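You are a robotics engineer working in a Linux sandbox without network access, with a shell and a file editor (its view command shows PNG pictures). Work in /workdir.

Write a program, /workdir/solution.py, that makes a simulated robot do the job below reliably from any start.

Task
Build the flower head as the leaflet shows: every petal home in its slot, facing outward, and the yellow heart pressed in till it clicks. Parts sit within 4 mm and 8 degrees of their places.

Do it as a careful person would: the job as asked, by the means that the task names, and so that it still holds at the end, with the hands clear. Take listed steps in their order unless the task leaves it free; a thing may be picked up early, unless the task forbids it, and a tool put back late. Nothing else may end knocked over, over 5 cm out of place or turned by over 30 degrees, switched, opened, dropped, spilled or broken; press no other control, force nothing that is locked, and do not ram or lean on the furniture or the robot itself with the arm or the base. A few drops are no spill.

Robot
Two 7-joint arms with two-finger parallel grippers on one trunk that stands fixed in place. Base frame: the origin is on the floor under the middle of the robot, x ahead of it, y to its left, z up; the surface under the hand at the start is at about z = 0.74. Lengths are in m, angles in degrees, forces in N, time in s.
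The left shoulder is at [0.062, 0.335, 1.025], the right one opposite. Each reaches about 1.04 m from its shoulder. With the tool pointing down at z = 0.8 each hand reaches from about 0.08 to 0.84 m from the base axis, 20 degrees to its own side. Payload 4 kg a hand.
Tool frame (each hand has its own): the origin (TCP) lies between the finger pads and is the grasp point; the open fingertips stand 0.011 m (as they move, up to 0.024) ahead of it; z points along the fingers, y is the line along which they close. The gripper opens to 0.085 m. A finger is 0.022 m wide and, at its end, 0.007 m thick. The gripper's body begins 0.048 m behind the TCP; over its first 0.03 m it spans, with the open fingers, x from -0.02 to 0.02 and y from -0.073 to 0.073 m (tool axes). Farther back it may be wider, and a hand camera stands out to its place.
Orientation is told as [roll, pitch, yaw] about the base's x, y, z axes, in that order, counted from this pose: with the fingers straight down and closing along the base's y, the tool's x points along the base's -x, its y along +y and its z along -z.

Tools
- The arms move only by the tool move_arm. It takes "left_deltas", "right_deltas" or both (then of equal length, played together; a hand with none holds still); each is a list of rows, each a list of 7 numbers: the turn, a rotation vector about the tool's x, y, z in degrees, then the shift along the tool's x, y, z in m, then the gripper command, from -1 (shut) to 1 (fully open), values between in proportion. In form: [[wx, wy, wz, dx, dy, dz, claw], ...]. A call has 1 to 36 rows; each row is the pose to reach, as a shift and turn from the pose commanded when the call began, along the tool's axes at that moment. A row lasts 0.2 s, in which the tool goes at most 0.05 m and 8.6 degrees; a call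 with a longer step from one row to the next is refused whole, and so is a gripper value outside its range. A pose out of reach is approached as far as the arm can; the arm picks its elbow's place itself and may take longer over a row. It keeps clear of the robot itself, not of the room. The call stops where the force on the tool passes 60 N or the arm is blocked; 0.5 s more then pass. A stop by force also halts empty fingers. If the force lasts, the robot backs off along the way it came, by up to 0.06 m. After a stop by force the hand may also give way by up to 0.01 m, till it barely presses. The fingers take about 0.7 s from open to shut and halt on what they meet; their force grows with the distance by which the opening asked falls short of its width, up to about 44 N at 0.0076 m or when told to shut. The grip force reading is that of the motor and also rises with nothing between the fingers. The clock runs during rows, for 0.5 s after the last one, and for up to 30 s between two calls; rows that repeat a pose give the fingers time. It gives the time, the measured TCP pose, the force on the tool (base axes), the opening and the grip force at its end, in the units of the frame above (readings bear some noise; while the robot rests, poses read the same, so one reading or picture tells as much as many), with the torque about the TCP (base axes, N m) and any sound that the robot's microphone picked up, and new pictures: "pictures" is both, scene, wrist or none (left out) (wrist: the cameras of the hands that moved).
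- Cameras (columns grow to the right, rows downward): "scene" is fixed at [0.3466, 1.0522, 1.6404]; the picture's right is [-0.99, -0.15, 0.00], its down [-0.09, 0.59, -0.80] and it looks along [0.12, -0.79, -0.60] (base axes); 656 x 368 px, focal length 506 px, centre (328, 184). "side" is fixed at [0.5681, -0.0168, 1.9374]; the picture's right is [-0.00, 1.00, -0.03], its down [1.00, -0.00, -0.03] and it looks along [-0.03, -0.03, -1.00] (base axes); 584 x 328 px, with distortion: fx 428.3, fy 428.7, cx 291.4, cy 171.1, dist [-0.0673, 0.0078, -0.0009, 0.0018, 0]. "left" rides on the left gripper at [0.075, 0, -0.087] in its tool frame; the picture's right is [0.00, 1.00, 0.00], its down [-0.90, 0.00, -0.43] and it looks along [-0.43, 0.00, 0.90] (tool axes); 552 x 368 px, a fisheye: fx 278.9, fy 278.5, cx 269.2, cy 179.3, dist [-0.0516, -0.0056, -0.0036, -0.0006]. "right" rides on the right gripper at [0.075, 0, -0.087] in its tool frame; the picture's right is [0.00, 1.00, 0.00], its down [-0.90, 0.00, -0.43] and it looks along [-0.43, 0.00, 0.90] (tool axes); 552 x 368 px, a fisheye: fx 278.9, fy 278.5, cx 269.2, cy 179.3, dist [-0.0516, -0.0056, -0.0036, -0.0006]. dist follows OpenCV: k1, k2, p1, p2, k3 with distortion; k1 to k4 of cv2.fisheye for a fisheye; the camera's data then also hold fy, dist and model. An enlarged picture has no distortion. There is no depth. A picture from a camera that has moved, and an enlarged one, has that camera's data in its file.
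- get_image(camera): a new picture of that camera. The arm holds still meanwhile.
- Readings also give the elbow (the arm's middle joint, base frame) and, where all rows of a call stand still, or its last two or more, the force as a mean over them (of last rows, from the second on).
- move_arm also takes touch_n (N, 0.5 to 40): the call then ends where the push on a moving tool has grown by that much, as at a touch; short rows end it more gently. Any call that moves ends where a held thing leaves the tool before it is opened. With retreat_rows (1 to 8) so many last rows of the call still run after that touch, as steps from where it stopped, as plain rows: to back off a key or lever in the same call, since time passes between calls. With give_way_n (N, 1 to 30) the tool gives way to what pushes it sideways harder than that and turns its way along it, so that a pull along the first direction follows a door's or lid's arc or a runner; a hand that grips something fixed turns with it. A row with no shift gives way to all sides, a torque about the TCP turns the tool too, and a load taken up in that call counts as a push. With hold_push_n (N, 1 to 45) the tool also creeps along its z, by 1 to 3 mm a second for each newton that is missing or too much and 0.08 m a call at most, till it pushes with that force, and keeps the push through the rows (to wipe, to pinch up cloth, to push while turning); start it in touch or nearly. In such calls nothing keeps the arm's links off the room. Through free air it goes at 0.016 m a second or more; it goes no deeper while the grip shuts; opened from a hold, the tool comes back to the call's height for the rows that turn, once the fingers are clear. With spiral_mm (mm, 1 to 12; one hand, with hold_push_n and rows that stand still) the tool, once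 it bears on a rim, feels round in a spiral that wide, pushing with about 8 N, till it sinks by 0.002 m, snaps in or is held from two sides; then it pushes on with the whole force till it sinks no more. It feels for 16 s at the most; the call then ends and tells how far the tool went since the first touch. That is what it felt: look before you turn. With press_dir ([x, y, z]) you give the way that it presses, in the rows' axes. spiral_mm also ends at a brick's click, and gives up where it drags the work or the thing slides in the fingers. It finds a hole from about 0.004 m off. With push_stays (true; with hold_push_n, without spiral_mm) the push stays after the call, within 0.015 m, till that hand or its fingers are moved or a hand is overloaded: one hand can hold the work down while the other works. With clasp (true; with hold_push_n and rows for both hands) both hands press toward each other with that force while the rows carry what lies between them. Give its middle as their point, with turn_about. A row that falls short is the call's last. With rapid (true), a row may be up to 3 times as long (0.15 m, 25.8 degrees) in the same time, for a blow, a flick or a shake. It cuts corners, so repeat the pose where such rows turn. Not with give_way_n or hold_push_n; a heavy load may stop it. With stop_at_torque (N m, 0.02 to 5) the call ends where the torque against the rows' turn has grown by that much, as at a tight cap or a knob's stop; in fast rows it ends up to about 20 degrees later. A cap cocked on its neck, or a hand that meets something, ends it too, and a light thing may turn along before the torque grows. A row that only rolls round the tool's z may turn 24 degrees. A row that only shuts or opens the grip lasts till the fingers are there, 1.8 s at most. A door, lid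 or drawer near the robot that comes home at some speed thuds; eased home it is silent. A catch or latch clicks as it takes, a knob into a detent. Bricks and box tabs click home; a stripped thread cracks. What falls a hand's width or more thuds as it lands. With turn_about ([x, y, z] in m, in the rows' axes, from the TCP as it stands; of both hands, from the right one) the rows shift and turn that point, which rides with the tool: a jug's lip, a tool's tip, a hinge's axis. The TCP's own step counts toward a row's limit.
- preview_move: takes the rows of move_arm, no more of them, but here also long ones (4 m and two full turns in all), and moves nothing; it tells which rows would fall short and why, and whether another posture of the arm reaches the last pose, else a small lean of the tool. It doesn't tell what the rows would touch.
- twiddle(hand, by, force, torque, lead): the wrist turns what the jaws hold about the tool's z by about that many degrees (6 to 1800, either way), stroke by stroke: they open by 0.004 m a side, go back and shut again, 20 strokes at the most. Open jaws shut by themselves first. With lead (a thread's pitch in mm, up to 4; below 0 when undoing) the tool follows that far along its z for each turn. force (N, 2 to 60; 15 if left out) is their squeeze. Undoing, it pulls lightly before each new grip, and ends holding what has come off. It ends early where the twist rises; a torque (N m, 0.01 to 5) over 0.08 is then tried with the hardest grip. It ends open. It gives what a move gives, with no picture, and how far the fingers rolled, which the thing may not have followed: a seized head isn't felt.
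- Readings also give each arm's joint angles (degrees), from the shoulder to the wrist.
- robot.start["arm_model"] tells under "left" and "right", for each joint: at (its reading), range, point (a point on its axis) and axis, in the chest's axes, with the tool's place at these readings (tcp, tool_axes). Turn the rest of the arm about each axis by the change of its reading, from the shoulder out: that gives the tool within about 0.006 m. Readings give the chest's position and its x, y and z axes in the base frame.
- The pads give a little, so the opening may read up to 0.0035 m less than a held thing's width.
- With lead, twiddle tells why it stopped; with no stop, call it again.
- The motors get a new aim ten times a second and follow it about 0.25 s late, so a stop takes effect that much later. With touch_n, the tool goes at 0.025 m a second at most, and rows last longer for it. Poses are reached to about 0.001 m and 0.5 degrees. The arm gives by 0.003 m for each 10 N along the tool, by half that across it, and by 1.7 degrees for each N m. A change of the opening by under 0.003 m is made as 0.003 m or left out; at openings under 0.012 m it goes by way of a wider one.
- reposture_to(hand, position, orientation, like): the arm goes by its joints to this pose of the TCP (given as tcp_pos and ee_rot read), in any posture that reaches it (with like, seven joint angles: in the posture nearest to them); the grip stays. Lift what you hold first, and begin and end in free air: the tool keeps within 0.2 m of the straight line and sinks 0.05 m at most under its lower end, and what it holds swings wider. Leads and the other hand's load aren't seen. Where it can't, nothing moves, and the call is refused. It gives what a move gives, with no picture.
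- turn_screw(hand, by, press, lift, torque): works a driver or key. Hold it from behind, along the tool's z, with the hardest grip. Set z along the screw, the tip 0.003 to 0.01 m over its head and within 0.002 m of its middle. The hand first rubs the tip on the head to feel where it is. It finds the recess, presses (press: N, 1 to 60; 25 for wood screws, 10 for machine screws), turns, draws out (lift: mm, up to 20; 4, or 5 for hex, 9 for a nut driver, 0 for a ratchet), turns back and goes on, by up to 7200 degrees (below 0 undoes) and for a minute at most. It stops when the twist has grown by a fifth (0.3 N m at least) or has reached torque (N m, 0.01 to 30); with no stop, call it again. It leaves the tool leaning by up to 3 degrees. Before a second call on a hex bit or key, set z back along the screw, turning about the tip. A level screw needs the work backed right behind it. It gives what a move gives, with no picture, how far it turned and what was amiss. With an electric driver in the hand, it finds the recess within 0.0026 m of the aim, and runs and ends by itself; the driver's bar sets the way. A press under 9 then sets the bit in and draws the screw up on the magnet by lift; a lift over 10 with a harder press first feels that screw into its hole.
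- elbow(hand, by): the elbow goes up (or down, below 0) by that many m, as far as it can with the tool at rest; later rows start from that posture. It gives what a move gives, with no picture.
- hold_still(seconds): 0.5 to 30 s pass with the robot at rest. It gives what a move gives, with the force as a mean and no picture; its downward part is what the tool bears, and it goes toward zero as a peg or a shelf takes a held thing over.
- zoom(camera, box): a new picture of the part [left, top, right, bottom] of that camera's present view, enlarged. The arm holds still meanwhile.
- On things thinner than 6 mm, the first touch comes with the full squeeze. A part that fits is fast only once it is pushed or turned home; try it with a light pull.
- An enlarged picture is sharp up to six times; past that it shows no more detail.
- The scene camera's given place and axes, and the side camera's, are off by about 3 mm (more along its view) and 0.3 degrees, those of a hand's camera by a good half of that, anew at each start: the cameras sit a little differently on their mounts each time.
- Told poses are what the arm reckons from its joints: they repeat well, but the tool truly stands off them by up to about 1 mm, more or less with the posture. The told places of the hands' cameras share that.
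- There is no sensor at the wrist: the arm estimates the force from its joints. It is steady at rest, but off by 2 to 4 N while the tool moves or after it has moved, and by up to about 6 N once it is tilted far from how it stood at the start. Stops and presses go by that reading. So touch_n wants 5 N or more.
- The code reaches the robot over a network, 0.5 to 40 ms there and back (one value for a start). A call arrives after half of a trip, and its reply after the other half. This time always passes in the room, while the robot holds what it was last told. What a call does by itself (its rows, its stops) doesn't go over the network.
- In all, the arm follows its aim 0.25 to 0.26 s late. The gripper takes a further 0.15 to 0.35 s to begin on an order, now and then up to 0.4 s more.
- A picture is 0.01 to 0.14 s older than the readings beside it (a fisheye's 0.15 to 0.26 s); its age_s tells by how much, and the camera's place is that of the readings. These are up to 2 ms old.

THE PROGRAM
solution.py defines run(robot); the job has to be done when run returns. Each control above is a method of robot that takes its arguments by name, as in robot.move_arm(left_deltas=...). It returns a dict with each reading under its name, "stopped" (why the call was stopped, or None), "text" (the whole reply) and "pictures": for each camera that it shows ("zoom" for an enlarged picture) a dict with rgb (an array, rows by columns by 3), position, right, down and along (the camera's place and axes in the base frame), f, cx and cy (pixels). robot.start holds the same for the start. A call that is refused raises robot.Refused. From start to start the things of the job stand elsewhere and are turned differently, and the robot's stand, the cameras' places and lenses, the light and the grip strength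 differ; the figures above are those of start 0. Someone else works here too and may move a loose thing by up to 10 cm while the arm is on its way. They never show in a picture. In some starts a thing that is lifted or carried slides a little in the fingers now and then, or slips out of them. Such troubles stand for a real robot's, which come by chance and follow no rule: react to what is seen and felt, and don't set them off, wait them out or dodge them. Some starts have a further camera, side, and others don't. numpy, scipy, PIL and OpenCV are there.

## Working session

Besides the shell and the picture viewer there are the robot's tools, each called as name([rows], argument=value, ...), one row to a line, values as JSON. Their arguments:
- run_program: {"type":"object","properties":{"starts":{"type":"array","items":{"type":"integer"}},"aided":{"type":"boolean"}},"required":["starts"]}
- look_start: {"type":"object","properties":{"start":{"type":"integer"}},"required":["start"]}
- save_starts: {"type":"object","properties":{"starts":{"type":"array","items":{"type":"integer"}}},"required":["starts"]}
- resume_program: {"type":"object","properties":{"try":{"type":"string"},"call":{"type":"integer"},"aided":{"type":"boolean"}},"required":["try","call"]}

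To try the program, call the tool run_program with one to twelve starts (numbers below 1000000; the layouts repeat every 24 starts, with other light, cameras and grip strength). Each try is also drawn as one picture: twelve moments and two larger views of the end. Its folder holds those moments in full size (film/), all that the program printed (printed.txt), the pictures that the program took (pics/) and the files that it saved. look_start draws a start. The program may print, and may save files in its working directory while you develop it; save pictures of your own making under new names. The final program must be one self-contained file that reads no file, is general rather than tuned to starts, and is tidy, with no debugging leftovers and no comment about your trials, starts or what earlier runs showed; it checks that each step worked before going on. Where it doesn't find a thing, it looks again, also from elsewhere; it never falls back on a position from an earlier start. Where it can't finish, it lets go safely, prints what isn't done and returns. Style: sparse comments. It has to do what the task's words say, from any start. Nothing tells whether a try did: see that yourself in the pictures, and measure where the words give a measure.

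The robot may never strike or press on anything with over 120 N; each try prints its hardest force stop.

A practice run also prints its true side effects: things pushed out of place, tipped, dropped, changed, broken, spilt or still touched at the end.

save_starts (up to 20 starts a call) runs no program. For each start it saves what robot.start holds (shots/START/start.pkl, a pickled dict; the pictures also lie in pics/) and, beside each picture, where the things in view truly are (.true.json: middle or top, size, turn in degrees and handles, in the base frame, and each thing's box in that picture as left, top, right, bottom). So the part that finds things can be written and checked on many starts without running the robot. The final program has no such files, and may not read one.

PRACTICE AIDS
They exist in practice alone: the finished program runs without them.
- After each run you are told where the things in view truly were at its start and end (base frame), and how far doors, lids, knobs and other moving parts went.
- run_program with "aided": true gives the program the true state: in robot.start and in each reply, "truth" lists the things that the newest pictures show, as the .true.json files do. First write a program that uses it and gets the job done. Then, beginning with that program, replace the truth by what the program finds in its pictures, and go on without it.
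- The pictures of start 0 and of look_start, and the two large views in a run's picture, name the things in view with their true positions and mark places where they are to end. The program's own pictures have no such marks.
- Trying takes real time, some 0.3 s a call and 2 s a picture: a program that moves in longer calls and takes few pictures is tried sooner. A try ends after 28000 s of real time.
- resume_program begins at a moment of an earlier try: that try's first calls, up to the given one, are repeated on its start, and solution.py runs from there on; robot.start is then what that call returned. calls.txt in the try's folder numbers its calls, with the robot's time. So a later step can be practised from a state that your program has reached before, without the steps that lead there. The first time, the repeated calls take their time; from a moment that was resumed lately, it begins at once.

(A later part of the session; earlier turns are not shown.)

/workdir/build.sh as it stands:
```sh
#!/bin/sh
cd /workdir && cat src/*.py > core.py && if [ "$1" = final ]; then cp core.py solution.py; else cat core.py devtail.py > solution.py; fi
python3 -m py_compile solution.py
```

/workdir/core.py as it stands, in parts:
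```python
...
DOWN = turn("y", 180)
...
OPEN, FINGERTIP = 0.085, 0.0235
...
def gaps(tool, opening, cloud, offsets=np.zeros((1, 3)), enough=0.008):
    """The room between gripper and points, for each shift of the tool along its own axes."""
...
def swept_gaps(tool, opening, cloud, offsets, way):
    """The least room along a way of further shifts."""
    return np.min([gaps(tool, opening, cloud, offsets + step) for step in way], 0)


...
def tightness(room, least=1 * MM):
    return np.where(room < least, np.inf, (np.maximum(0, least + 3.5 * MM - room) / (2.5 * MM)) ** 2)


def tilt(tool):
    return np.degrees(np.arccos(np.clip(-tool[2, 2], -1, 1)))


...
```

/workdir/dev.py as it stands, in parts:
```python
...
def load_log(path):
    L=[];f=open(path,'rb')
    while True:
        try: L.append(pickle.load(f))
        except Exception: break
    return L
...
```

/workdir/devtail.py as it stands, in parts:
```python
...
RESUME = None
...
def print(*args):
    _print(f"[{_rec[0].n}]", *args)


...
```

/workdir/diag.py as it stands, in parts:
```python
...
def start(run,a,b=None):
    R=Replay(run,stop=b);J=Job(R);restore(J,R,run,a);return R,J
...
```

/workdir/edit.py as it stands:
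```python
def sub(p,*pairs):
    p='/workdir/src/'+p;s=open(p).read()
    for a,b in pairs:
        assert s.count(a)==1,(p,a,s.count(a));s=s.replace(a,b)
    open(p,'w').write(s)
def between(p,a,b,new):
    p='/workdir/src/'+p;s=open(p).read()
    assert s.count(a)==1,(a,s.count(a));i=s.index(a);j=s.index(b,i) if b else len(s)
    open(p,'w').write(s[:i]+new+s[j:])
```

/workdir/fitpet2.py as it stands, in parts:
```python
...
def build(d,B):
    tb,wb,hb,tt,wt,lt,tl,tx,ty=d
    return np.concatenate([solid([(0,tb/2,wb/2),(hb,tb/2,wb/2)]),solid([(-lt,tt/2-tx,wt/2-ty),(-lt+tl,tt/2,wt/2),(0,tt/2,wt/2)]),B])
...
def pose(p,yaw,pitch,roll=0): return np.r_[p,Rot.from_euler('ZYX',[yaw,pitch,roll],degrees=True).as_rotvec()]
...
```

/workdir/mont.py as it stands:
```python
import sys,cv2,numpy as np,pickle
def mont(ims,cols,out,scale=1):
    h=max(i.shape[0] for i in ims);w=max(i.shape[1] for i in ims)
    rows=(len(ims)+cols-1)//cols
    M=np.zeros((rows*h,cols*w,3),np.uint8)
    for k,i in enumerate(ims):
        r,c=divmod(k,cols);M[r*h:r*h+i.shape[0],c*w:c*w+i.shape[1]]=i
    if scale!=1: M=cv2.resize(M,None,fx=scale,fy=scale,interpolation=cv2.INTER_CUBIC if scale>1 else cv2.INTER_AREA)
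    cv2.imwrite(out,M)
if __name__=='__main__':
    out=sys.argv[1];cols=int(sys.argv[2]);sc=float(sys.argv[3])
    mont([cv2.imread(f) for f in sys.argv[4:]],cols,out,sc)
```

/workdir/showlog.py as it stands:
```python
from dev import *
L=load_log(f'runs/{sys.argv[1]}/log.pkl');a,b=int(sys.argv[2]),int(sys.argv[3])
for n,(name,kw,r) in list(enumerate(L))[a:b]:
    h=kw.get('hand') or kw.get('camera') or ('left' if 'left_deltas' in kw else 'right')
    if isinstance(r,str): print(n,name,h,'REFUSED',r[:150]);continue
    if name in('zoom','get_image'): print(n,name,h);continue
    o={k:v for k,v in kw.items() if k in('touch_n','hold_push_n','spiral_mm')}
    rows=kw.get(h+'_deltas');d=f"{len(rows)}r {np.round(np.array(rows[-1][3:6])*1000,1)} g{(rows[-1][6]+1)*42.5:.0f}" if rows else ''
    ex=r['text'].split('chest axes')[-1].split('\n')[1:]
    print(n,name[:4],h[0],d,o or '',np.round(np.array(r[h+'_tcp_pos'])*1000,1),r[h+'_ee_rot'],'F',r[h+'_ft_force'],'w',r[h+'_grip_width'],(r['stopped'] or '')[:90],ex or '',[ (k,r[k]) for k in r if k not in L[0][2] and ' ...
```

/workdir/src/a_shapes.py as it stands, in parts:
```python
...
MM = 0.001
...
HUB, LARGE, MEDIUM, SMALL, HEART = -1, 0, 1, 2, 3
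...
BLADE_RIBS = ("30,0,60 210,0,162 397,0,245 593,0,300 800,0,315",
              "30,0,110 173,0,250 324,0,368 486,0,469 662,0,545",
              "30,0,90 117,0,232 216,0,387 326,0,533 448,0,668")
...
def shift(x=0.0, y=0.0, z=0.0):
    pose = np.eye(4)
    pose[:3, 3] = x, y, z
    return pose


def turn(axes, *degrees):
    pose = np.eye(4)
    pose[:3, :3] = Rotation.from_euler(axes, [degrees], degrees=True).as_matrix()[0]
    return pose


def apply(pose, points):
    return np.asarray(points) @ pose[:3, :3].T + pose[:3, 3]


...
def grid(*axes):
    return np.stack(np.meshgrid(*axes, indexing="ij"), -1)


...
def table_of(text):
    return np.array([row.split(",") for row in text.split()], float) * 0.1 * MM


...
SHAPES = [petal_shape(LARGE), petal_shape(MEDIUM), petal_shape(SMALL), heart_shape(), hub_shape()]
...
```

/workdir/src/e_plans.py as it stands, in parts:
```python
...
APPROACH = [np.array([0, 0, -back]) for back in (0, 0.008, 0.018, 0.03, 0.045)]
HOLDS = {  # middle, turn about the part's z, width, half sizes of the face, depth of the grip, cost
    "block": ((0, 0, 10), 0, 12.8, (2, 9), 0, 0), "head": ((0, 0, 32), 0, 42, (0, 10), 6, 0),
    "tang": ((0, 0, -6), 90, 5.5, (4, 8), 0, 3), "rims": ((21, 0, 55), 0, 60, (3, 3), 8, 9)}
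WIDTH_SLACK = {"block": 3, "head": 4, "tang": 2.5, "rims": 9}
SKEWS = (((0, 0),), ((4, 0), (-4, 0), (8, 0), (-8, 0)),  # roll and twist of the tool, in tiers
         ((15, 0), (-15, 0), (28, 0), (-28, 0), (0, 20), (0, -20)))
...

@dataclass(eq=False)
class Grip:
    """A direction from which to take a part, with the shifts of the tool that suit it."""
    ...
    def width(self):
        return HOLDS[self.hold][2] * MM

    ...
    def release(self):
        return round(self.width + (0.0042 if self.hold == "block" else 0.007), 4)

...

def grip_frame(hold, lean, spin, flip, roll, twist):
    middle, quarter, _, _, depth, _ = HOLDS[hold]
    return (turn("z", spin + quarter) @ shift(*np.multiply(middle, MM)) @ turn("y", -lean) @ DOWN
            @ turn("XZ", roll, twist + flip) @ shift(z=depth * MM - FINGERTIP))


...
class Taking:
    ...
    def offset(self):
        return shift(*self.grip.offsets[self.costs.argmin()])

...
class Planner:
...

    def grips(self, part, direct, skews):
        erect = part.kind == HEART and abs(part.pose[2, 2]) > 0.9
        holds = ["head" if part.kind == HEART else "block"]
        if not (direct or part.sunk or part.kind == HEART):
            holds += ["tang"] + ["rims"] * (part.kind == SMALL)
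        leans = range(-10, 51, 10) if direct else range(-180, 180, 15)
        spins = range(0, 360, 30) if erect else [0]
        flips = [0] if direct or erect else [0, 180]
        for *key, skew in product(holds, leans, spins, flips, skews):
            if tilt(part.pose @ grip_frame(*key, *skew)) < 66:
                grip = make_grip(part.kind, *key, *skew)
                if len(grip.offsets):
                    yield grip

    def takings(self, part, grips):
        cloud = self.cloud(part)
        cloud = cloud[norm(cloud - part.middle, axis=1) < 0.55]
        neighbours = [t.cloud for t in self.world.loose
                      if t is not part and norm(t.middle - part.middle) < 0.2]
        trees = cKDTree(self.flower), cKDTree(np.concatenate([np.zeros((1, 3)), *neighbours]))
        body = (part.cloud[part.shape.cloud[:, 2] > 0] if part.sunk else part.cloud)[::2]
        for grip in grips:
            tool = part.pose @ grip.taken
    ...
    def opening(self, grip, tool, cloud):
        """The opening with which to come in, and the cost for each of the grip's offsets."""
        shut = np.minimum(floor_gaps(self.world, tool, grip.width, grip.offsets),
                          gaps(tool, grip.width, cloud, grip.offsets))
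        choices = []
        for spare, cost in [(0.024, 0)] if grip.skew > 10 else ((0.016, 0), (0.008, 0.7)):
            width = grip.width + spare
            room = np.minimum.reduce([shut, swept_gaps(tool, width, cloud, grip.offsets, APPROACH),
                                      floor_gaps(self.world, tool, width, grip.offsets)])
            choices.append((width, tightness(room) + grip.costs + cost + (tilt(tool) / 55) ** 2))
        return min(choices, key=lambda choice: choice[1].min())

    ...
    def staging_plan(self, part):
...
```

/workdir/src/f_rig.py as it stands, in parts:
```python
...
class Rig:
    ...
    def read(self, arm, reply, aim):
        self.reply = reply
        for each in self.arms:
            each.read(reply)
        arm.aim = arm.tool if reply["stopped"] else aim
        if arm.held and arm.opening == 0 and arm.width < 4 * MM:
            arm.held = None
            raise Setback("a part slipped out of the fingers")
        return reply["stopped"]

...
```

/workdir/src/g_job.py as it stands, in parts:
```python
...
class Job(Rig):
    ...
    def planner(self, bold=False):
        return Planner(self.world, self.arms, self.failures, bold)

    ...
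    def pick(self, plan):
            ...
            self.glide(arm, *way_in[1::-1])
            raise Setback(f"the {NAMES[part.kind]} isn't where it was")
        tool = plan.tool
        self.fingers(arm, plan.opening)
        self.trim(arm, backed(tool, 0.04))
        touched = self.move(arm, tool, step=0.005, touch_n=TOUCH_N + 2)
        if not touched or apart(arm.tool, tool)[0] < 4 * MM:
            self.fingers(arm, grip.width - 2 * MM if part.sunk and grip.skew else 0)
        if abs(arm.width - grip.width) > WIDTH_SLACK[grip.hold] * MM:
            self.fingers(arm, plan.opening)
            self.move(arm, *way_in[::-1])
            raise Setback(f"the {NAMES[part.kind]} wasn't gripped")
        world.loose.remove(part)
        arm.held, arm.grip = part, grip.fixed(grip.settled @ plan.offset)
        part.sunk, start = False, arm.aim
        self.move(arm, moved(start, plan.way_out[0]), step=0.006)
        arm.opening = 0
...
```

```bash
cd /workdir; ls runs/016_start8 | head; cat brief.sh; sed -n '/\[6[0-9][0-9]\]/,$p' runs/016_start8/printed.txt | cut -c1-220 | tail -50; cat pics.py; cat t5.py; cat t18.py
```

```text
calls.txt
film
film.png
log.pkl
pics
printed.txt
solution.py
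states.pkl
#!/bin/sh
for r in "$@"; do echo "== $r"; grep -v -E "hover \(0.3, 0.4\) (0.9|1.0|0.8)|True block (-10|0) 0|in \[.*press \[[ -]*[01]\.[0-9 ]* [ -]*[01]\.[0-9 ]* [ -]*0\.[0-9 ]*\] $|False block (-10|0|10|20|30|40) 0 .* True|laid \[[ -]*[0-2]\.[0-9 ]* [ -]*[0-2]\.[0-9 ]* [ -]*[0-2]\." runs/$r/printed.txt | cut -c1-${W:-190}; done
[612] hover (0.3, 0.4) 0.91 76.0 [ 0.1  0.  -4.9 -0.2  1.8  0. ]
[617] in [ 0.3 -0.2  5.7] press [ 0.4  0.3 -0.3] 
[621] PICK left small petal False block 10 0 46 [7.5 0.  1.5] 5.2 True
[640] hover (0.3, 0.4) 0.93 101.0 [-0.1  0.   1.  -0.2  0.3 -0.4]
[645] in [ 0.1 -0.3  6.2] press [ 0.4 -0.1 -0.3] 
[649] Setback: no small petal to take.
[689] found Counter({3: 1, 2: 1}) [(3, [515.0, 214.0, 770.0]), (2, [456.0, -321.0, 776.0])]
[689] PICK right small petal False rims -30 0 61 [ 0.  0. -3.] 21.4 False
[699] Setback: the small petal wasn't gripped.
[741] found Counter({3: 1, 2: 1}) [(3, [515.0, 213.0, 770.0]), (2, [405.0, -255.0, 767.0])]
[741] Setback: no small petal to take.
[781] found Counter({3: 1, 2: 1}) [(3, [515.0, 213.0, 771.0]), (2, [405.0, -255.0, 769.0])]
[781] Setback: no small petal to take.
[821] found Counter({3: 1, 2: 1}) [(3, [515.0, 214.0, 771.0]), (2, [405.0, -255.0, 770.0])]
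[821] Setback: no small petal to take.
[861] found Counter({3: 1, 2: 1}) [(3, [515.0, 214.0, 770.0]), (2, [405.0, -255.0, 768.0])]
[861] Not finished: no small petal that can be taken is in sight. Seats still empty: {'large petal': 0, 'medium petal': 0, 'small petal': 1, 'heart': 1}.
cpu 449 calls 863 refused 0
"""pics.py run n,n,n [cols] [scale]"""
from dev import *
L=load_log(f'runs/{sys.argv[1]}/log.pkl');ims=[]
for n in map(int,sys.argv[2].split(',')):
    im=list(unpack(L[n][2])['pictures'].values())[0]['rgb'][...,::-1].copy();cv2.putText(im,str(n),(4,20),0,.7,(255,255,255),2);ims.append(im)
mont(ims,int(sys.argv[3]) if len(sys.argv)>3 else 3,'v/a.png',float(sys.argv[4]) if len(sys.argv)>4 else 1)
from dev import *
def sim(s,verbose=False):
    st,w=pickle.load(open(f'v/world{s}.pkl','rb'));arms=[Arm(h,st) for h in('left','right')];out=[];t0=time.time();w.attempts=Counter()
    for t in w.loose:
        if t.kind==HEART:
            x,y,z=t.pose[:3,2];t.pose=shift(*t.pose[:3,3])@turn('ZY',*np.degrees([np.arctan2(y,x),np.arccos(z)]))
    for step in range(40):
        if not w.loose: break
        kind=min(t.kind for t in w.loose);P=Planner(w,arms,[]);k=P.next_plan(kind)
        if not k:
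            t=[t for t in w.loose if t.kind==kind][0];out.append(f'STUCK{kind}{t.pose[:3,3]}');pickle.dump((st,w),open(f'v/stuck{s}.pkl','wb'));w.loose.remove(t);continue
        g=k.grip;t=k.part;d=f"{'LMSH'[t.kind]}{k.arm.name[0]}{g.lean}/{round(tilt(k.tool))}{'s%d'%g.skew*(g.skew>0)}{g.hold*(g.hold in('tang','rims'))}{'pre'*(t.kind>kind)}:{k.cost:.1f}"
        g=g.fixed(g.settled@k.offset)
        if k.direct:
            c,i,spin=P.best_seat(k.arm,t,g,g.costs);w.loose.remove(t);w.seated[kind,i]=Thing(kind,w.seat_pose(kind,i),True)
            if not t.sunk or k.cost>3: out.append(d)
        else:
            c,pose,rest=P.best_spot(k.arm,t,g,g.costs);out.append(f"[{d}@{round(apart(pose,rest)[1])}]");t.pose=rest;t.sunk=False;t.cleared=True
    print(s,round(time.time()-t0),' '.join(out),flush=True)
if __name__=='__main__':
  for s in map(int,sys.argv[1:]): sim(s)
"""t18.py s kind x y : pictures of a part in the saved survey"""
from dev import *
s=int(sys.argv[1]);st,w=pickle.load(open(f'v/world{s}.pkl','rb'))
for t in w.loose:
    if not t.sunk:
        R=t.pose[:3,:3];e=Rotation.from_matrix(R).as_euler('ZXY',degrees=True)
        print(s,t.kind,(t.pose[:3,3]*1000).round(),'yaw,roll,pitch',e.round())
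```

```bash
cd /workdir; for s in 0 1 2 3 4 5 6 7 8 9 10 11; do echo start $s; python3 t18.py $s 2>&1 | tail -8; done
```

```text
start 0
0 3 [552. 120. 765.] yaw,roll,pitch [-25.  -7.  80.]
0 0 [721. 391. 753.] yaw,roll,pitch [-87.  -2.  25.]
0 2 [ 399. -255.  761.] yaw,roll,pitch [-1. -1. 53.]
0 2 [ 410. -399.  758.] yaw,roll,pitch [137.  -0.  68.]
0 2 [435. -35. 757.] yaw,roll,pitch [-162.    0.   65.]
0 2 [ 478. -495.  757.] yaw,roll,pitch [-70.   0.  67.]
start 1
1 3 [420. 254. 765.] yaw,roll,pitch [-135.   -4.   80.]
1 0 [300. 506. 753.] yaw,roll,pitch [ 11. -10.  32.]
1 1 [ 756. -257.  754.] yaw,roll,pitch [-32.   0.  48.]
1 2 [ 376. -339.  760.] yaw,roll,pitch [-19.   0.  62.]
1 2 [314.  -2. 759.] yaw,roll,pitch [78.  1. 62.]
1 2 [336.  94. 758.] yaw,roll,pitch [179.   0.  68.]
1 2 [283. -93. 759.] yaw,roll,pitch [-119.   -0.   68.]
1 2 [ 281. -361.  759.] yaw,roll,pitch [-100.    0.   68.]
start 2
2 1 [277. -83. 753.] yaw,roll,pitch [-22.   1.  41.]
2 0 [708. 297. 756.] yaw,roll,pitch [-8. -0. 34.]
2 2 [ 471. -315.  761.] yaw,roll,pitch [84.  0. 54.]
2 2 [ 300. -265.  759.] yaw,roll,pitch [131.   2.  68.]
2 2 [ 450. -124.  759.] yaw,roll,pitch [-163.    1.   63.]
2 2 [ 299. -420.  757.] yaw,roll,pitch [169.   1.  73.]
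2 2 [ 397. -418.  760.] yaw,roll,pitch [66. 32. 59.]
start 3
3 3 [615. 125. 765.] yaw,roll,pitch [10. -2. 80.]
3 0 [805. 398. 754.] yaw,roll,pitch [-151.    8.   18.]
3 0 [541. 403. 753.] yaw,roll,pitch [172.   1.  31.]
3 1 [ 588. -513.  752.] yaw,roll,pitch [-96.   0.  47.]
3 2 [ 479. -276.  754.] yaw,roll,pitch [ 7. -6. 41.]
3 2 [ 584. -193.  759.] yaw,roll,pitch [-2. -0. 62.]
3 2 [ 506. -159.  757.] yaw,roll,pitch [-133.    0.   67.]
3 2 [ 696. -479.  757.] yaw,roll,pitch [-31.  -0.  68.]
start 4
4 3 [593.  70. 764.] yaw,roll,pitch [-180.   -6.   80.]
4 0 [491. 403. 754.] yaw,roll,pitch [-103.    1.   12.]
4 0 [853. 232. 754.] yaw,roll,pitch [58.  1. 32.]
4 2 [ 622. -169.  758.] yaw,roll,pitch [64.  0. 62.]
4 2 [ 471. -454.  757.] yaw,roll,pitch [145.   1.  68.]
4 2 [ 539. -264.  758.] yaw,roll,pitch [-26.  -1.  62.]
4 2 [ 440. -268.  759.] yaw,roll,pitch [-62.  27.  61.]
4 2 [ 425. -356.  750.] yaw,roll,pitch [91. 22. 55.]
start 5
5 3 [301. 173. 764.] yaw,roll,pitch [-29.  -5.  81.]
5 0 [671. 441. 754.] yaw,roll,pitch [-61.  -2.  31.]
5 2 [ 346. -259.  761.] yaw,roll,pitch [56.  7. 52.]
5 2 [380. -90. 758.] yaw,roll,pitch [-177.    1.   65.]
5 2 [ 412. -452.  755.] yaw,roll,pitch [-94.   1.  67.]
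5 2 [ 413. -196.  765.] yaw,roll,pitch [-11.   0.   3.]
start 6
6 3 [363. 263. 766.] yaw,roll,pitch [124.  -4.  82.]
6 0 [747. 374. 755.] yaw,roll,pitch [-4. -0. 33.]
6 1 [ 757. -220.  753.] yaw,roll,pitch [-98.  -1.  47.]
6 2 [ 452. -191.  762.] yaw,roll,pitch [179.   2.  54.]
6 2 [ 336. -288.  758.] yaw,roll,pitch [-101.    0.   67.]
6 2 [350. -49. 759.] yaw,roll,pitch [128.   1.  68.]
start 7
7 3 [427.  37. 765.] yaw,roll,pitch [79. -0. 79.]
7 0 [426. 447. 756.] yaw,roll,pitch [-104.   18.   23.]
7 2 [ 497. -167.  762.] yaw,roll,pitch [-4. -0. 53.]
7 2 [ 488. -291.  761.] yaw,roll,pitch [164.   8.  63.]
7 2 [ 390. -415.  757.] yaw,roll,pitch [-178.    1.   76.]
7 2 [ 477. -407.  758.] yaw,roll,pitch [-87.   0.  68.]
7 2 [ 412. -155.  759.] yaw,roll,pitch [-126.   27.   67.]
start 8
8 3 [549. 219. 764.] yaw,roll,pitch [-171.   -2.   79.]
8 1 [ 759. -390.  752.] yaw,roll,pitch [56.  8. 47.]
8 2 [ 512. -391.  751.] yaw,roll,pitch [147.  -8.  57.]
8 2 [ 440. -288.  753.] yaw,roll,pitch [130.  -0. -91.]
start 9
9 3 [383. 228. 764.] yaw,roll,pitch [33. 22. 79.]
9 0 [750. 420. 752.] yaw,roll,pitch [-60.  -3.  32.]
9 1 [ 650. -329.  751.] yaw,roll,pitch [81.  8. 46.]
9 2 [422. -11. 758.] yaw,roll,pitch [175.   0.  62.]
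9 2 [328.   2. 757.] yaw,roll,pitch [70.  1. 62.]
9 2 [276. -93. 757.] yaw,roll,pitch [120.   3.  68.]
9 2 [ 325. -326.  756.] yaw,roll,pitch [-98.   1.  67.]
9 2 [297. 144. 757.] yaw,roll,pitch [123.   1.  68.]
start 10
10 3 [426. 185. 764.] yaw,roll,pitch [ 8.  0. 79.]
10 2 [ 543. -110.  759.] yaw,roll,pitch [-138.   22.   61.]
10 2 [608. 184. 758.] yaw,roll,pitch [45.  0. 62.]
10 2 [472. -21. 758.] yaw,roll,pitch [-76.   0.  62.]
10 2 [ 412. -221.  744.] yaw,roll,pitch [ 85.  -1. -90.]
10 2 [ 420. -341.  753.] yaw,roll,pitch [-180.    1.   85.]
start 11
11 3 [490. 183. 764.] yaw,roll,pitch [90.  6. 81.]
11 0 [348. 455. 755.] yaw,roll,pitch [ -4. -29.  28.]
11 2 [470. -69. 758.] yaw,roll,pitch [77. -0. 62.]
11 2 [ 326. -390.  750.] yaw,roll,pitch [-37.  12.  57.]
11 2 [ 363. -101.  758.] yaw,roll,pitch [75.  1. 62.]
11 2 [ 449. -236.  759.] yaw,roll,pitch [ -5. -32.  60.]
11 2 [ 436. -385.  756.] yaw,roll,pitch [-107.   -1.   67.]
```

```bash
cd /workdir; python3 showlog.py 016_start8 685 702 | cut -c1-250; cat > t21.py <<'E'
from diag import *
R,J=start('016_start8',689)
for t in J.world.loose: print(t.kind,(t.pose[:3,3]*1000).round(),Rotation.from_matrix(t.pose[:3,:3]).as_euler('ZXY',degrees=True).round())
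print(J.world.hub.pose[:3,3],J.world.board)
R,J=start('016_start8',741)
for t in J.world.loose: print(t.kind,(t.pose[:3,3]*1000).round(),Rotation.from_matrix(t.pose[:3,:3]).as_euler('ZXY',degrees=True).round())
L=load_log('runs/016_start8/log.pkl')
print([n for n,l in enumerate(L) if l[0] in('zoom','get_image') and 640<n<745])
E
python3 t21.py
```

```text
685 move r 2r [ 0.  0. -0.] g85  [ 421.6 -352.8 1060. ] [-0.2, 30.1, -169.8] F [-1.8, 0.0, 0.1] w 0.0851   
686 get_image right
687 repo r   [ 421.5 -152.6 1060.4] [0.3, 32.2, -169.6] F [0.2, -0.2, 1.0] w 0.0851   
688 move r 2r [-0. -0.  0.] g85  [ 421.5 -152.6 1060.4] [0.3, 32.2, -169.6] F [0.3, -0.1, 0.9] w 0.0851   
689 get_image right
690 repo r   [ 490.5 -387.   930.1] [-0.3, 61.2, -62.4] F [0.8, -1.5, 0.1] w 0.0851   
691 move r 3r [-38.1  -0.   21. ] g85  [ 490.3 -387.2  886.8] [-0.4, 61.2, -62.4] F [0.3, -1.2, -0.9] w 0.0851   
692 move r 4r [-67.9  -0.   37.4] g85  [ 490.2 -386.9  808.8] [-0.4, 61.2, -62.4] F [0.6, -2.0, -1.0] w 0.0851   
693 zoom right
694 move r 1r [-0.  0.  0.] g76  [ 490.2 -386.9  808.9] [-0.4, 61.2, -62.4] F [0.7, -2.1, -1.0] w 0.0764   
695 move r 2r [ 2.4 -1.  14.2] g76  [ 482.8 -375.7  804.5] [2.1, 59.6, -60.7] F [-0.2, -2.3, -2.2] w 0.0764   
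696 move r 9r [ 0.  0. 40.] g76 {'touch_n': 9} [ 466.6 -344.4  784.4] [2.0, 59.6, -60.7] F [0.0, -2.5, -1.3] w 0.0764   
697 move r 1r [0. 0. 0.] g0  [ 466.9 -344.9  784.3] [2.1, 59.6, -60.7] F [0.2, -2.0, -1.0] w 0.0   
698 move r 1r [0. 0. 0.] g76  [ 466.9 -344.9  784.3] [2.1, 59.6, -60.7] F [0.2, -1.9, -1.0] w 0.0764   
699 move r 5r [ 64.2   1.9 -93.2] g76  [ 489.9 -387.7  887.4] [0.6, 60.9, -62.1] F [-0.2, -1.5, -1.5] w 0.0764   
700 move r 2r [ 38.1   0.  -21. ] g76  [ 490.  -387.5  929.9] [0.8, 61.0, -62.0] F [1.1, -0.7, -1.9] w 0.0764   
701 repo r   [ 249.7 -559.8 1080. ] [0.1, 0.1, 140.0] F [-1.2, 0.0, 1.6] w 0.0764   
3 [549. 219. 763.] [-171.    0.   78.]
2 [ 434. -281.  754.] [118.  -0. -91.]
[ 0.522 -0.004  0.749] [[ 1.     0.006  0.     0.607]
 [-0.006  1.     0.     0.056]
 [ 0.     0.     1.     0.749]
 [ 0.     0.     0.     1.   ]]
3 [549. 219. 764.] [-171.    0.   79.]
2 [ 388. -298.  745.] [-112.   -1.  -92.]
[642, 649, 654, 657, 660, 663, 666, 669, 674, 677, 680, 683, 686, 689, 693, 705, 708, 711, 714, 717, 720, 726, 729, 732, 735, 738, 741]
```

```bash
cd /workdir; python3 pics.py 016_start8 693,677,686,732,738,741 3 1.2
```

```text
(no output)
```

View /workdir/v/a.png

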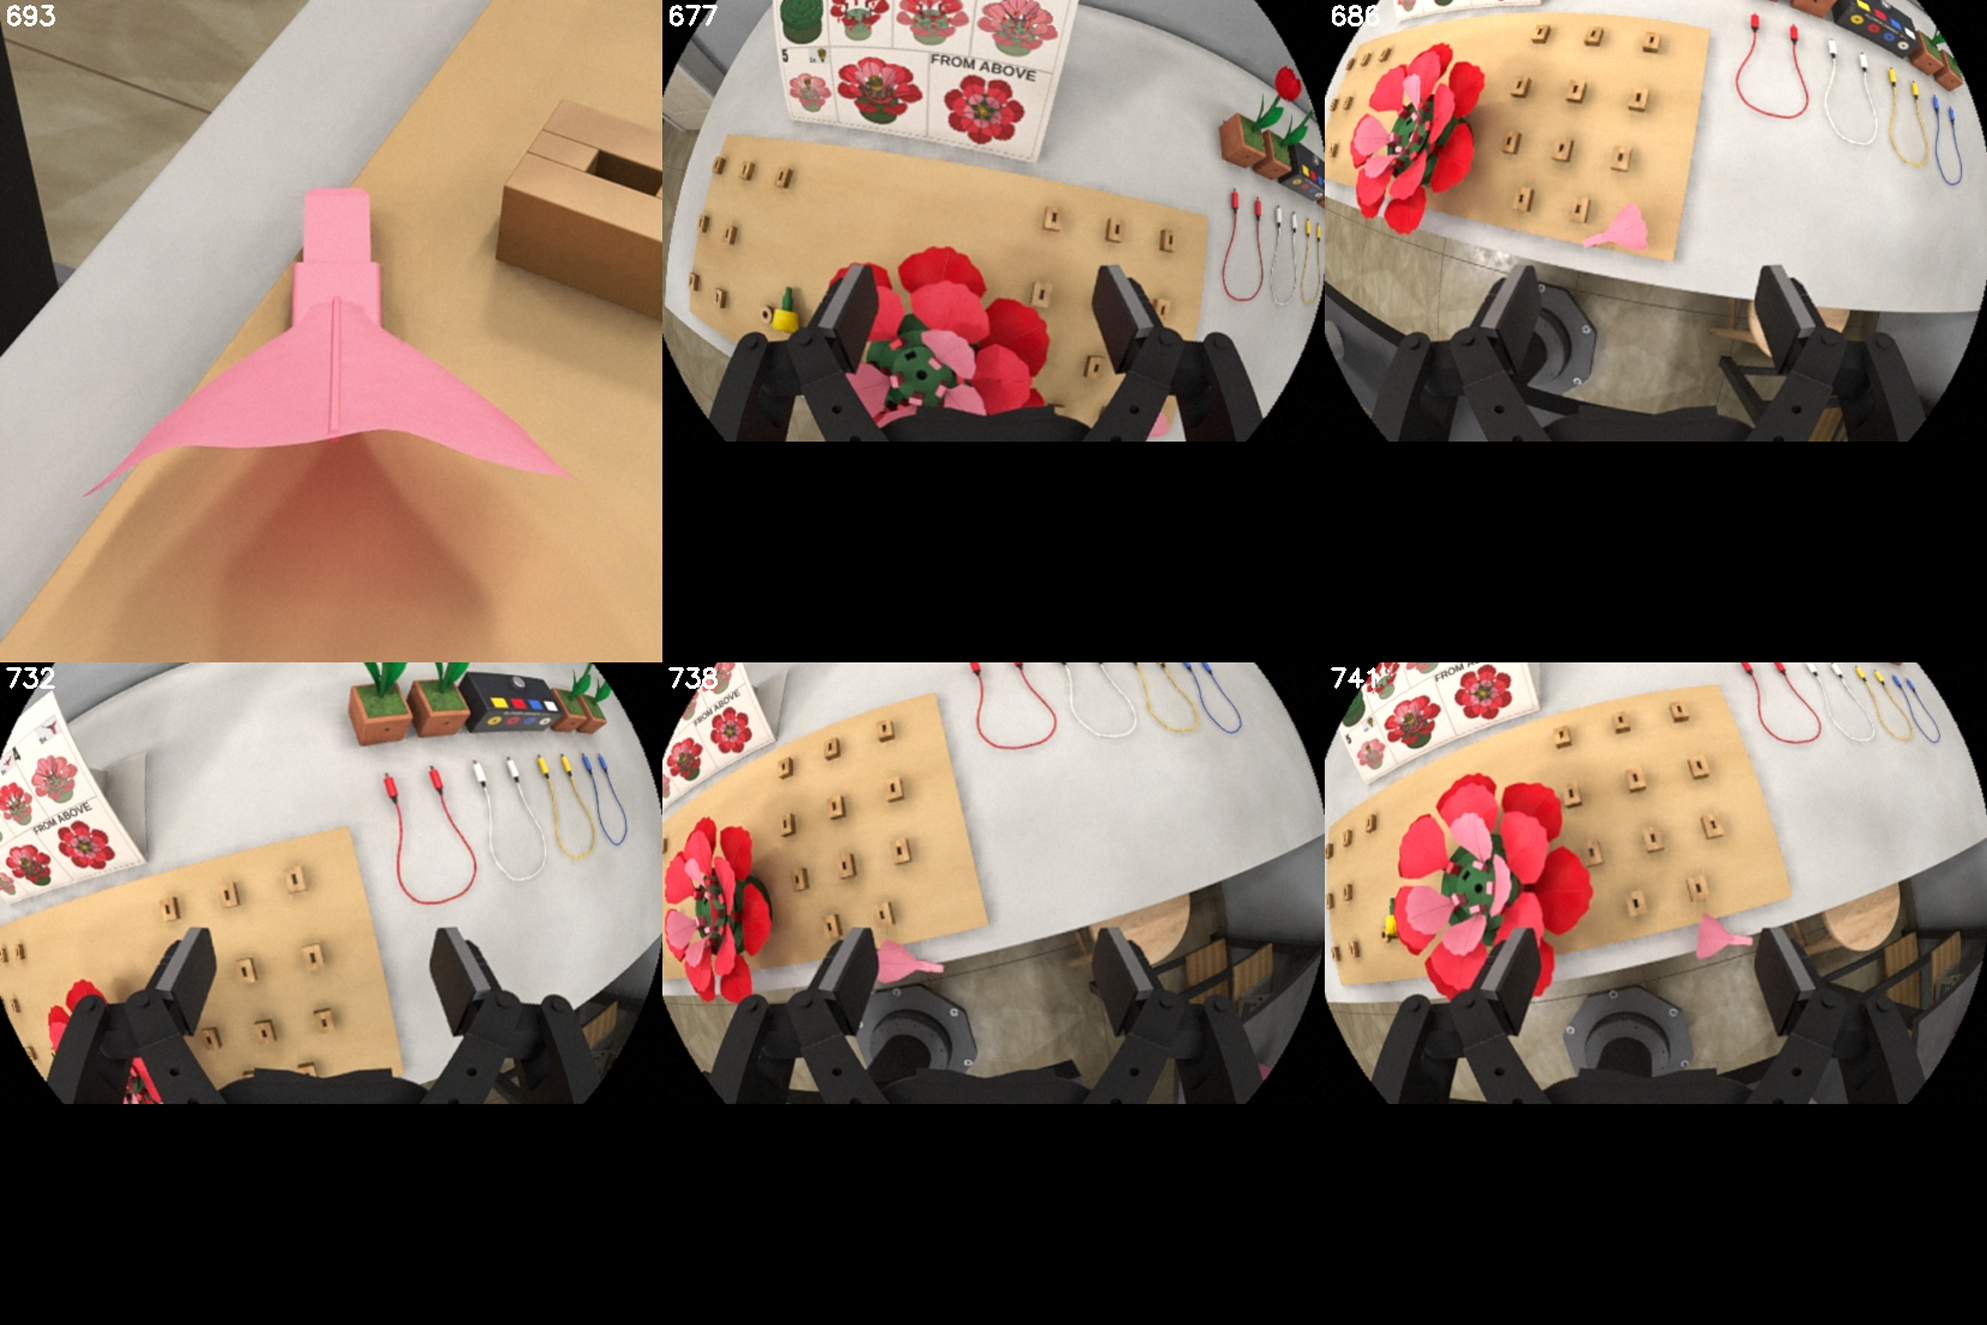

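```bash
cd /workdir; cat edit.py; cp -r src /workdir/v/src_016; python3 - <<'E'
from edit import *
f='src/e_plans.py'
between(f,'HOLDS = {','SKEWS = (','''HOLDS = {  # width, its slack, half sizes of the face, depth of the grip (all mm), cost
    "block": (12.8, 3, (2, 9), 0, 0), "head": (42, 4, (0, 10), 6, 0),
    "tang": (5.5, 2.5, (4, 8), 0, 3), "blade": (4, 4.5, (6, 8), 6, 4)}
''')
sub(f,('return HOLDS[self.hold][2] * MM','return HOLDS[self.hold][0] * MM'),
('''        return round(self.width + (0.0042 if self.hold == "block" else 0.007), 4)''',
'''        return round(self.width + {"block": 0.0042, "blade": 0.02}.get(self.hold, 0.007), 4)'''))
between(f,'def grip_frame(','@dataclass\nclass Taking','''@cache
def hold_frame(kind, hold):
    """The middle between the faces that the pads take; y runs across them."""
    if hold == "blade":
        inner, tip = table_of(BLADE_RIBS[kind])[-2:]
        x, _, z = tip - inner
        return shift(*tip) @ turn("YZ", np.degrees(np.arctan2(x, z)), 90) @ shift(z=-0.012)
    height, quarter = {"block": (10, 0), "head": (32, 0), "tang": (-6, 90)}[hold]
    return shift(z=height * MM) @ turn("z", quarter)


def grip_frame(kind, hold, lean, spin, flip, roll, twist):
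    return (hold_frame(kind, hold) @ turn("ZY", spin, -lean) @ DOWN @ turn("XZ", roll, twist + flip)
            @ shift(z=HOLDS[hold][3] * MM - FINGERTIP))


@cache
def make_grip(kind, hold, lean, spin, flip, roll, twist):
    width, _, (half_x, half_z), _, cost = HOLDS[hold]
    taken = grip_frame(kind, hold, lean, spin, flip, roll, twist)
    settled = grip_frame(kind, hold, lean, spin, flip, 0, 0)
    offsets = grid(np.arange(-9, 9.1, 1.5), [0], np.arange(-3, 7.6, 1.5)).reshape(-1, 3) * MM
    face = grid(np.linspace(-half_x, half_x, 3), [0], np.linspace(-half_z, half_z, 10))
    face = apply(hold_frame(kind, hold), face.reshape(-1, 3) * MM)
    cloud = SHAPES[kind].cloud if kind == HEART else np.r_[SHAPES[kind].cloud, SHAPES[kind].neck]
    x, y = cloud[:, 0] / MM, np.abs(cloud[:, 1]) / MM
    untouched = cloud[{"block": (x > 3.2) & (y > 5.5), "head": y < 0, "tang": x > 3.2,
                       "blade": norm(cloud - face.mean(0), axis=1) > 0.022}[hold]]
    local = apply(inv(settled), face) - offsets[:, None]
    inside = np.minimum(0.011 - np.abs(local[..., 0]), FINGERTIP - local[..., 2])
    cover = np.clip(inside / (2.5 * MM), 0, 1).mean(1)
    room = np.minimum(gaps(settled, width * MM, untouched, offsets),
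                      swept_gaps(taken, (width + 12) * MM, untouched, offsets, APPROACH))
    skew = abs(roll) + abs(twist)
    costs = (cost + skew / 6 + 0.5 * tightness(room, 0) + 6 * np.maximum(0, 0.62 - cover)
             + np.abs(offsets[:, 0]) * 20 * (1 + 5 * (hold in ("head", "blade"))))
    good = np.isfinite(costs) & (cover > (0.9 if hold == "blade" else 0.28))
    return Grip(hold, lean, skew, taken, settled, offsets[good], costs[good])


''')
between(f,'    def grips(self, part, direct, skews):','    def takings(','''    def grips(self, part, direct, skews):
        erect = part.kind == HEART and abs(part.pose[2, 2]) > 0.9
        holds = ["head" if part.kind == HEART else "block"]
        if not (direct or part.sunk or part.kind == HEART):
            holds += ["tang"] + ["blade"] * (skews is SKEWS[0])
        leans = range(-10, 51, 10) if direct else range(-180, 180, 15)
        spins = range(0, 360, 30) if erect else [0]
        flips = [0] if direct or erect else [0, 180]
        for *key, skew in product(holds, leans, spins, flips, skews):
            if tilt(part.pose @ grip_frame(part.kind, *key, *skew)) < 66:
                grip = make_grip(part.kind, *key, *skew)
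                if len(grip.offsets):
                    yield grip

''')
sub(f,('''        for spare, cost in [(0.024, 0)] if grip.skew > 10 else ((0.016, 0), (0.008, 0.7)):''',
'''        askew = grip.skew > 10 or grip.hold == "blade"
        for spare, cost in [(0.024, 0)] if askew else ((0.016, 0), (0.008, 0.7)):'''))
sub('src/g_job.py',('WIDTH_SLACK[grip.hold] * MM','HOLDS[grip.hold][1] * MM'))
sub('src/f_rig.py',('arm.width < 4 * MM:','arm.width < 0.3 * arm.grip.width:'))
E
cat > t22.py <<'E'
from diag import *
for run,n in (('016_start8',649),('016_start8',689),('016_start8',741)):
    R,J=start(run,n);P=J.planner();t=[t for t in J.world.loose if t.kind==2][0]
    t0=time.time()
    for k in sorted(P.takings(t,P.grips(t,False,SKEWS[0])),key=lambda k:k.cost)[:14]:
        print('  ',k.arm.name,k.grip.hold,k.grip.lean,round(tilt(k.tool)),round(k.cost,1),k.offset[:3,3]*1000)
    k=P.staging_plan(t)
    print(n,k and (k.arm.name,k.grip.hold,k.grip.lean,round(tilt(k.tool)),round(k.cost,1)),time.time()-t0)
E
python3 t22.py
```

```text
def sub(p,*pairs):
    p='/workdir/src/'+p;s=open(p).read()
    for a,b in pairs:
        assert s.count(a)==1,(p,a,s.count(a));s=s.replace(a,b)
    open(p,'w').write(s)
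def between(p,a,b,new):
    p='/workdir/src/'+p;s=open(p).read()
    assert s.count(a)==1,(a,s.count(a));i=s.index(a);j=s.index(b,i) if b else len(s)
    open(p,'w').write(s[:i]+new+s[j:])Traceback (most recent call last):
  File "<stdin>", line 3, in <module>
  File "/workdir/edit.py", line 7, in between
    p='/workdir/src/'+p;s=open(p).read()
                          ~~~~^^^
FileNotFoundError: [Errno 2] No such file or directory: '/workdir/src/src/e_plans.py'
Traceback (most recent call last):
  File "/workdir/t22.py", line 3, in <module>
    R,J=start(run,n);P=J.planner();t=[t for t in J.world.loose if t.kind==2][0]
                                     ~~~~~~~~~~~~~~~~~~~~~~~~~~~~~~~~~~~~~~~^^^
IndexError: list index out of range
```

```bash
cd /workdir; grep found runs/016_start8/printed.txt | cut -c1-250; python3 - <<'E'
from edit import *
f='e_plans.py'
between(f,'HOLDS = {','SKEWS = (','''HOLDS = {  # width, its slack, half sizes of the face, depth of the grip (all mm), cost
    "block": (12.8, 3, (2, 9), 0, 0), "head": (42, 4, (0, 10), 6, 0),
    "tang": (5.5, 2.5, (4, 8), 0, 3), "blade": (4, 4.5, (6, 8), 6, 4)}
''')
sub(f,('return HOLDS[self.hold][2] * MM','return HOLDS[self.hold][0] * MM'),
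('''        return round(self.width + (0.0042 if self.hold == "block" else 0.007), 4)''',
'''        return round(self.width + {"block": 0.0042, "blade": 0.02}.get(self.hold, 0.007), 4)'''))
between(f,'def grip_frame(','@dataclass\nclass Taking','''@cache
def hold_frame(kind, hold):
    """The middle between the faces that the pads take; y runs across them."""
    if hold == "blade":
        inner, tip = table_of(BLADE_RIBS[kind])[-2:]
        x, _, z = tip - inner
        return shift(*tip) @ turn("YZ", np.degrees(np.arctan2(x, z)), 90) @ shift(z=-0.012)
    height, quarter = {"block": (10, 0), "head": (32, 0), "tang": (-6, 90)}[hold]
    return shift(z=height * MM) @ turn("z", quarter)


def grip_frame(kind, hold, lean, spin, flip, roll, twist):
    return (hold_frame(kind, hold) @ turn("ZY", spin, -lean) @ DOWN @ turn("XZ", roll, twist + flip)
            @ shift(z=HOLDS[hold][3] * MM - FINGERTIP))


@cache
def make_grip(kind, hold, lean, spin, flip, roll, twist):
    width, _, (half_x, half_z), _, cost = HOLDS[hold]
    taken = grip_frame(kind, hold, lean, spin, flip, roll, twist)
    settled = grip_frame(kind, hold, lean, spin, flip, 0, 0)
    offsets = grid(np.arange(-9, 9.1, 1.5), [0], np.arange(-3, 7.6, 1.5)).reshape(-1, 3) * MM
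    face = grid(np.linspace(-half_x, half_x, 3), [0], np.linspace(-half_z, half_z, 10))
    face = apply(hold_frame(kind, hold), face.reshape(-1, 3) * MM)
    cloud = SHAPES[kind].cloud if kind == HEART else np.r_[SHAPES[kind].cloud, SHAPES[kind].neck]
    x, y = cloud[:, 0] / MM, np.abs(cloud[:, 1]) / MM
    untouched = cloud[{"block": (x > 3.2) & (y > 5.5), "head": y < 0, "tang": x > 3.2,
                       "blade": norm(cloud - face.mean(0), axis=1) > 0.022}[hold]]
    local = apply(inv(settled), face) - offsets[:, None]
    inside = np.minimum(0.011 - np.abs(local[..., 0]), FINGERTIP - local[..., 2])
    cover = np.clip(inside / (2.5 * MM), 0, 1).mean(1)
    room = np.minimum(gaps(settled, width * MM, untouched, offsets),
                      swept_gaps(taken, (width + 12) * MM, untouched, offsets, APPROACH))
    skew = abs(roll) + abs(twist)
    costs = (cost + skew / 6 + 0.5 * tightness(room, 0) + 6 * np.maximum(0, 0.62 - cover)
             + np.abs(offsets[:, 0]) * 20 * (1 + 5 * (hold in ("head", "blade"))))
    good = np.isfinite(costs) & (cover > (0.9 if hold == "blade" else 0.28))
    return Grip(hold, lean, skew, taken, settled, offsets[good], costs[good])


''')
between(f,'    def grips(self, part, direct, skews):','    def takings(','''    def grips(self, part, direct, skews):
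        erect = part.kind == HEART and abs(part.pose[2, 2]) > 0.9
        holds = ["head" if part.kind == HEART else "block"]
        if not (direct or part.sunk or part.kind == HEART):
            holds += ["tang"] + ["blade"] * (skews is SKEWS[0])
        leans = range(-10, 51, 10) if direct else range(-180, 180, 15)
        spins = range(0, 360, 30) if erect else [0]
        flips = [0] if direct or erect else [0, 180]
        for *key, skew in product(holds, leans, spins, flips, skews):
            if tilt(part.pose @ grip_frame(part.kind, *key, *skew)) < 66:
                grip = make_grip(part.kind, *key, *skew)
                if len(grip.offsets):
                    yield grip

''')
sub(f,('''        for spare, cost in [(0.024, 0)] if grip.skew > 10 else ((0.016, 0), (0.008, 0.7)):''',
'''        askew = grip.skew > 10 or grip.hold == "blade"
        for spare, cost in [(0.024, 0)] if askew else ((0.016, 0), (0.008, 0.7)):'''))
sub('g_job.py',('WIDTH_SLACK[grip.hold] * MM','HOLDS[grip.hold][1] * MM'))
sub('f_rig.py',('arm.width < 4 * MM:','arm.width < 0.3 * arm.grip.width:'))
E
sed -i "s/(('016_start8',649),/(/" t22.py; python3 t22.py
```

```text
[60] found Counter({0: 7, 1: 6, 2: 5, 3: 1}) [(3, [516.0, 214.0, 770.0]), (1, [790.0, -346.0, 753.0]), (2, [469.0, -363.0, 756.0]), (2, [470.0, -322.0, 776.0])]
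[117] found Counter({0: 7, 1: 6, 2: 4, 3: 1}) [(3, [515.0, 214.0, 770.0]), (1, [631.0, -191.0, 792.0]), (1, [790.0, -346.0, 755.0]), (2, [469.0, -363.0, 756.0])]
[689] found Counter({3: 1, 2: 1}) [(3, [515.0, 214.0, 770.0]), (2, [456.0, -321.0, 776.0])]
[741] found Counter({3: 1, 2: 1}) [(3, [515.0, 213.0, 770.0]), (2, [405.0, -255.0, 767.0])]
[781] found Counter({3: 1, 2: 1}) [(3, [515.0, 213.0, 771.0]), (2, [405.0, -255.0, 769.0])]
[821] found Counter({3: 1, 2: 1}) [(3, [515.0, 214.0, 771.0]), (2, [405.0, -255.0, 770.0])]
[861] found Counter({3: 1, 2: 1}) [(3, [515.0, 214.0, 770.0]), (2, [405.0, -255.0, 768.0])]
   right blade 0 49 4.8 [0. 0. 3.]
   right blade 0 49 4.8 [0. 0. 3.]
   right blade -15 51 4.9 [0. 0. 3.]
   right blade -15 51 4.9 [0. 0. 3.]
   right blade -30 55 5.1 [0. 0. 3.]
   right blade -30 55 5.1 [0. 0. 3.]
   right blade -45 62 5.4 [0.  0.  4.5]
   right blade -45 62 5.4 [0.  0.  4.5]
   right blade 15 51 6.0 [0. 0. 3.]
   right blade 15 51 6.0 [0. 0. 3.]
689 ('right', 'blade', 0, 49, np.float64(17.6)) 12.36670446395874
   right blade 45 62 5.4 [0.  0.  4.5]
   right blade 45 62 7.9 [-1.5  0.   4.5]
   left blade 45 62 10.1 [0.  0.  4.5]
   left blade 45 62 13.3 [-1.5  0.   4.5]
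741 ('right', 'blade', 45, 62, np.float64(18.5)) 7.186175346374512
```

```bash
cd /workdir; cat > res.sh <<'E'
#!/bin/sh
# res.sh run n | res.sh
cd /workdir
if [ -z "$1" ]; then sed -i "s/^RESUME = .*/RESUME = None/" devtail.py; else sed -i "s/^RESUME = .*/RESUME = ('$1', $2)/" devtail.py
python3 -c "
from dev import *
L=load_log('runs/$1/log.pkl');print('call',$2-sum(isinstance(l[2],str) for l in L[:$2+1]))"; fi
./build.sh
E
chmod +x res.sh; ./res.sh 016_start8 689
```

```text
call 689
```

resume_program(try="016_start8", call=689)

```text
start 8: the program ran to its end; ended at 1730 s after 139 calls; force stops 0; side effects: none; picture: runs/017_start8/film.png
truly, at the start (base frame, m): flower hub middle [0.522, -0.005, 0.792], turned -15.0 degrees; large flower petal middle [0.497, 0.436, 0.774], turned -90.0 degrees; large flower petal middle [0.61, 0.436, 0.774], turned -90.0 degrees; large flower petal middle [0.723, 0.435, 0.774], turned -90.0 degrees; large flower petal middle [0.496, 0.342, 0.774], turned -90.0 degrees; large flower petal middle [0.609, 0.342, 0.774], turned -90.0 degrees; large flower petal middle [0.722, 0.341, 0.774], turned -90.0 degrees; large flower petal middle [0.721, 0.247, 0.774], turned -90.0 degrees; medium flower petal middle [0.631, -0.156, 0.783], turned -90.0 degrees; medium flower petal middle [0.63, -0.245, 0.783], turned -90.0 degrees; medium flower petal middle [0.63, -0.334, 0.783], turned -90.0 degrees; medium flower petal middle [0.731, -0.157, 0.783], turned -90.0 degrees; medium flower petal middle [0.73, -0.246, 0.783], turned -90.0 degrees; medium flower petal middle [0.778, -0.359, 0.743], turned 63.0 degrees; small flower petal middle [0.544, -0.157, 0.79], turned -90.0 degrees; small flower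 petal middle [0.543, -0.237, 0.79], turned -90.0 degrees
truly, at the end (base frame, m): flower hub middle [0.519, -0.005, 0.792], turned -16.0 degrees; large flower petal middle [0.502, 0.091, 0.833], turned 100.0 degrees; large flower petal middle [0.429, -0.043, 0.833], turned -157.0 degrees; large flower petal middle [0.616, -0.009, 0.833], turned -3.0 degrees; large flower petal middle [0.583, 0.068, 0.833], turned 49.0 degrees; large flower petal middle [0.433, 0.042, 0.833], turned 151.0 degrees; large flower petal middle [0.493, -0.098, 0.833], turned -106.0 degrees; large flower petal middle [0.575, -0.083, 0.833], turned -54.0 degrees; medium flower petal middle [0.537, -0.076, 0.849], turned -76.0 degrees; medium flower petal middle [0.589, -0.024, 0.849], turned -16.0 degrees; medium flower petal middle [0.466, -0.056, 0.849], turned -136.0 degrees; medium flower petal middle [0.448, 0.015, 0.849], turned 164.0 degrees; medium flower petal middle [0.5, 0.067, 0.849], turned 104.0 degrees; medium flower petal middle [0.571, 0.047, 0.849], turned 44.0 degrees; small flower petal middle [0.503, 0.039, 0.861], turned 110.0 degrees; small flower petal middle [0.557, -0.03, 0.861], turned -34.0 degrees
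[0] PICK right small petal False blade 0 0 49 [0. 0. 3.] 17.6 False
[18] Setback: the small petal isn't where it was laid.
[59] found Counter({3: 1, 2: 1}) [(3, [515.0, 214.0, 771.0]), (2, [603.0, 315.0, 759.0])]
[59] PICK left small petal False block 10 0 52 [6. 0. 3.] 4.9 True
[76] hover (0.3, 0.4) 0.98 63.0 [ 0.5 -0.   0.6  0.7  0.1  0.3]
[81] in [-0.2  0.1  6.8] press [ 0.2  0.3 -0.3] 
[96] PICK right heart False head 30 4 49 [ 3.  0. -3.] 5.8 True
[117] hover (0.3, 0.4) 0.96 168.0 [ 1.7  1.7 -2.1  1.9  0.3  4.7]
[121] heart in [0.3 0.1 4.8] 886.4141987689433
[122] press 17 886.3 snap True
[126]     (3, 0) 1 0.65 [  0.2  -0.1   0.5   0.3   0.5 -70.3]
[137]     (3, 0) 3 0.57 [  0.2  -0.1   1.4   0.1   0.2 -15.7]
[137] The flower head is built.
cpu 49 calls 139 refused 1
```

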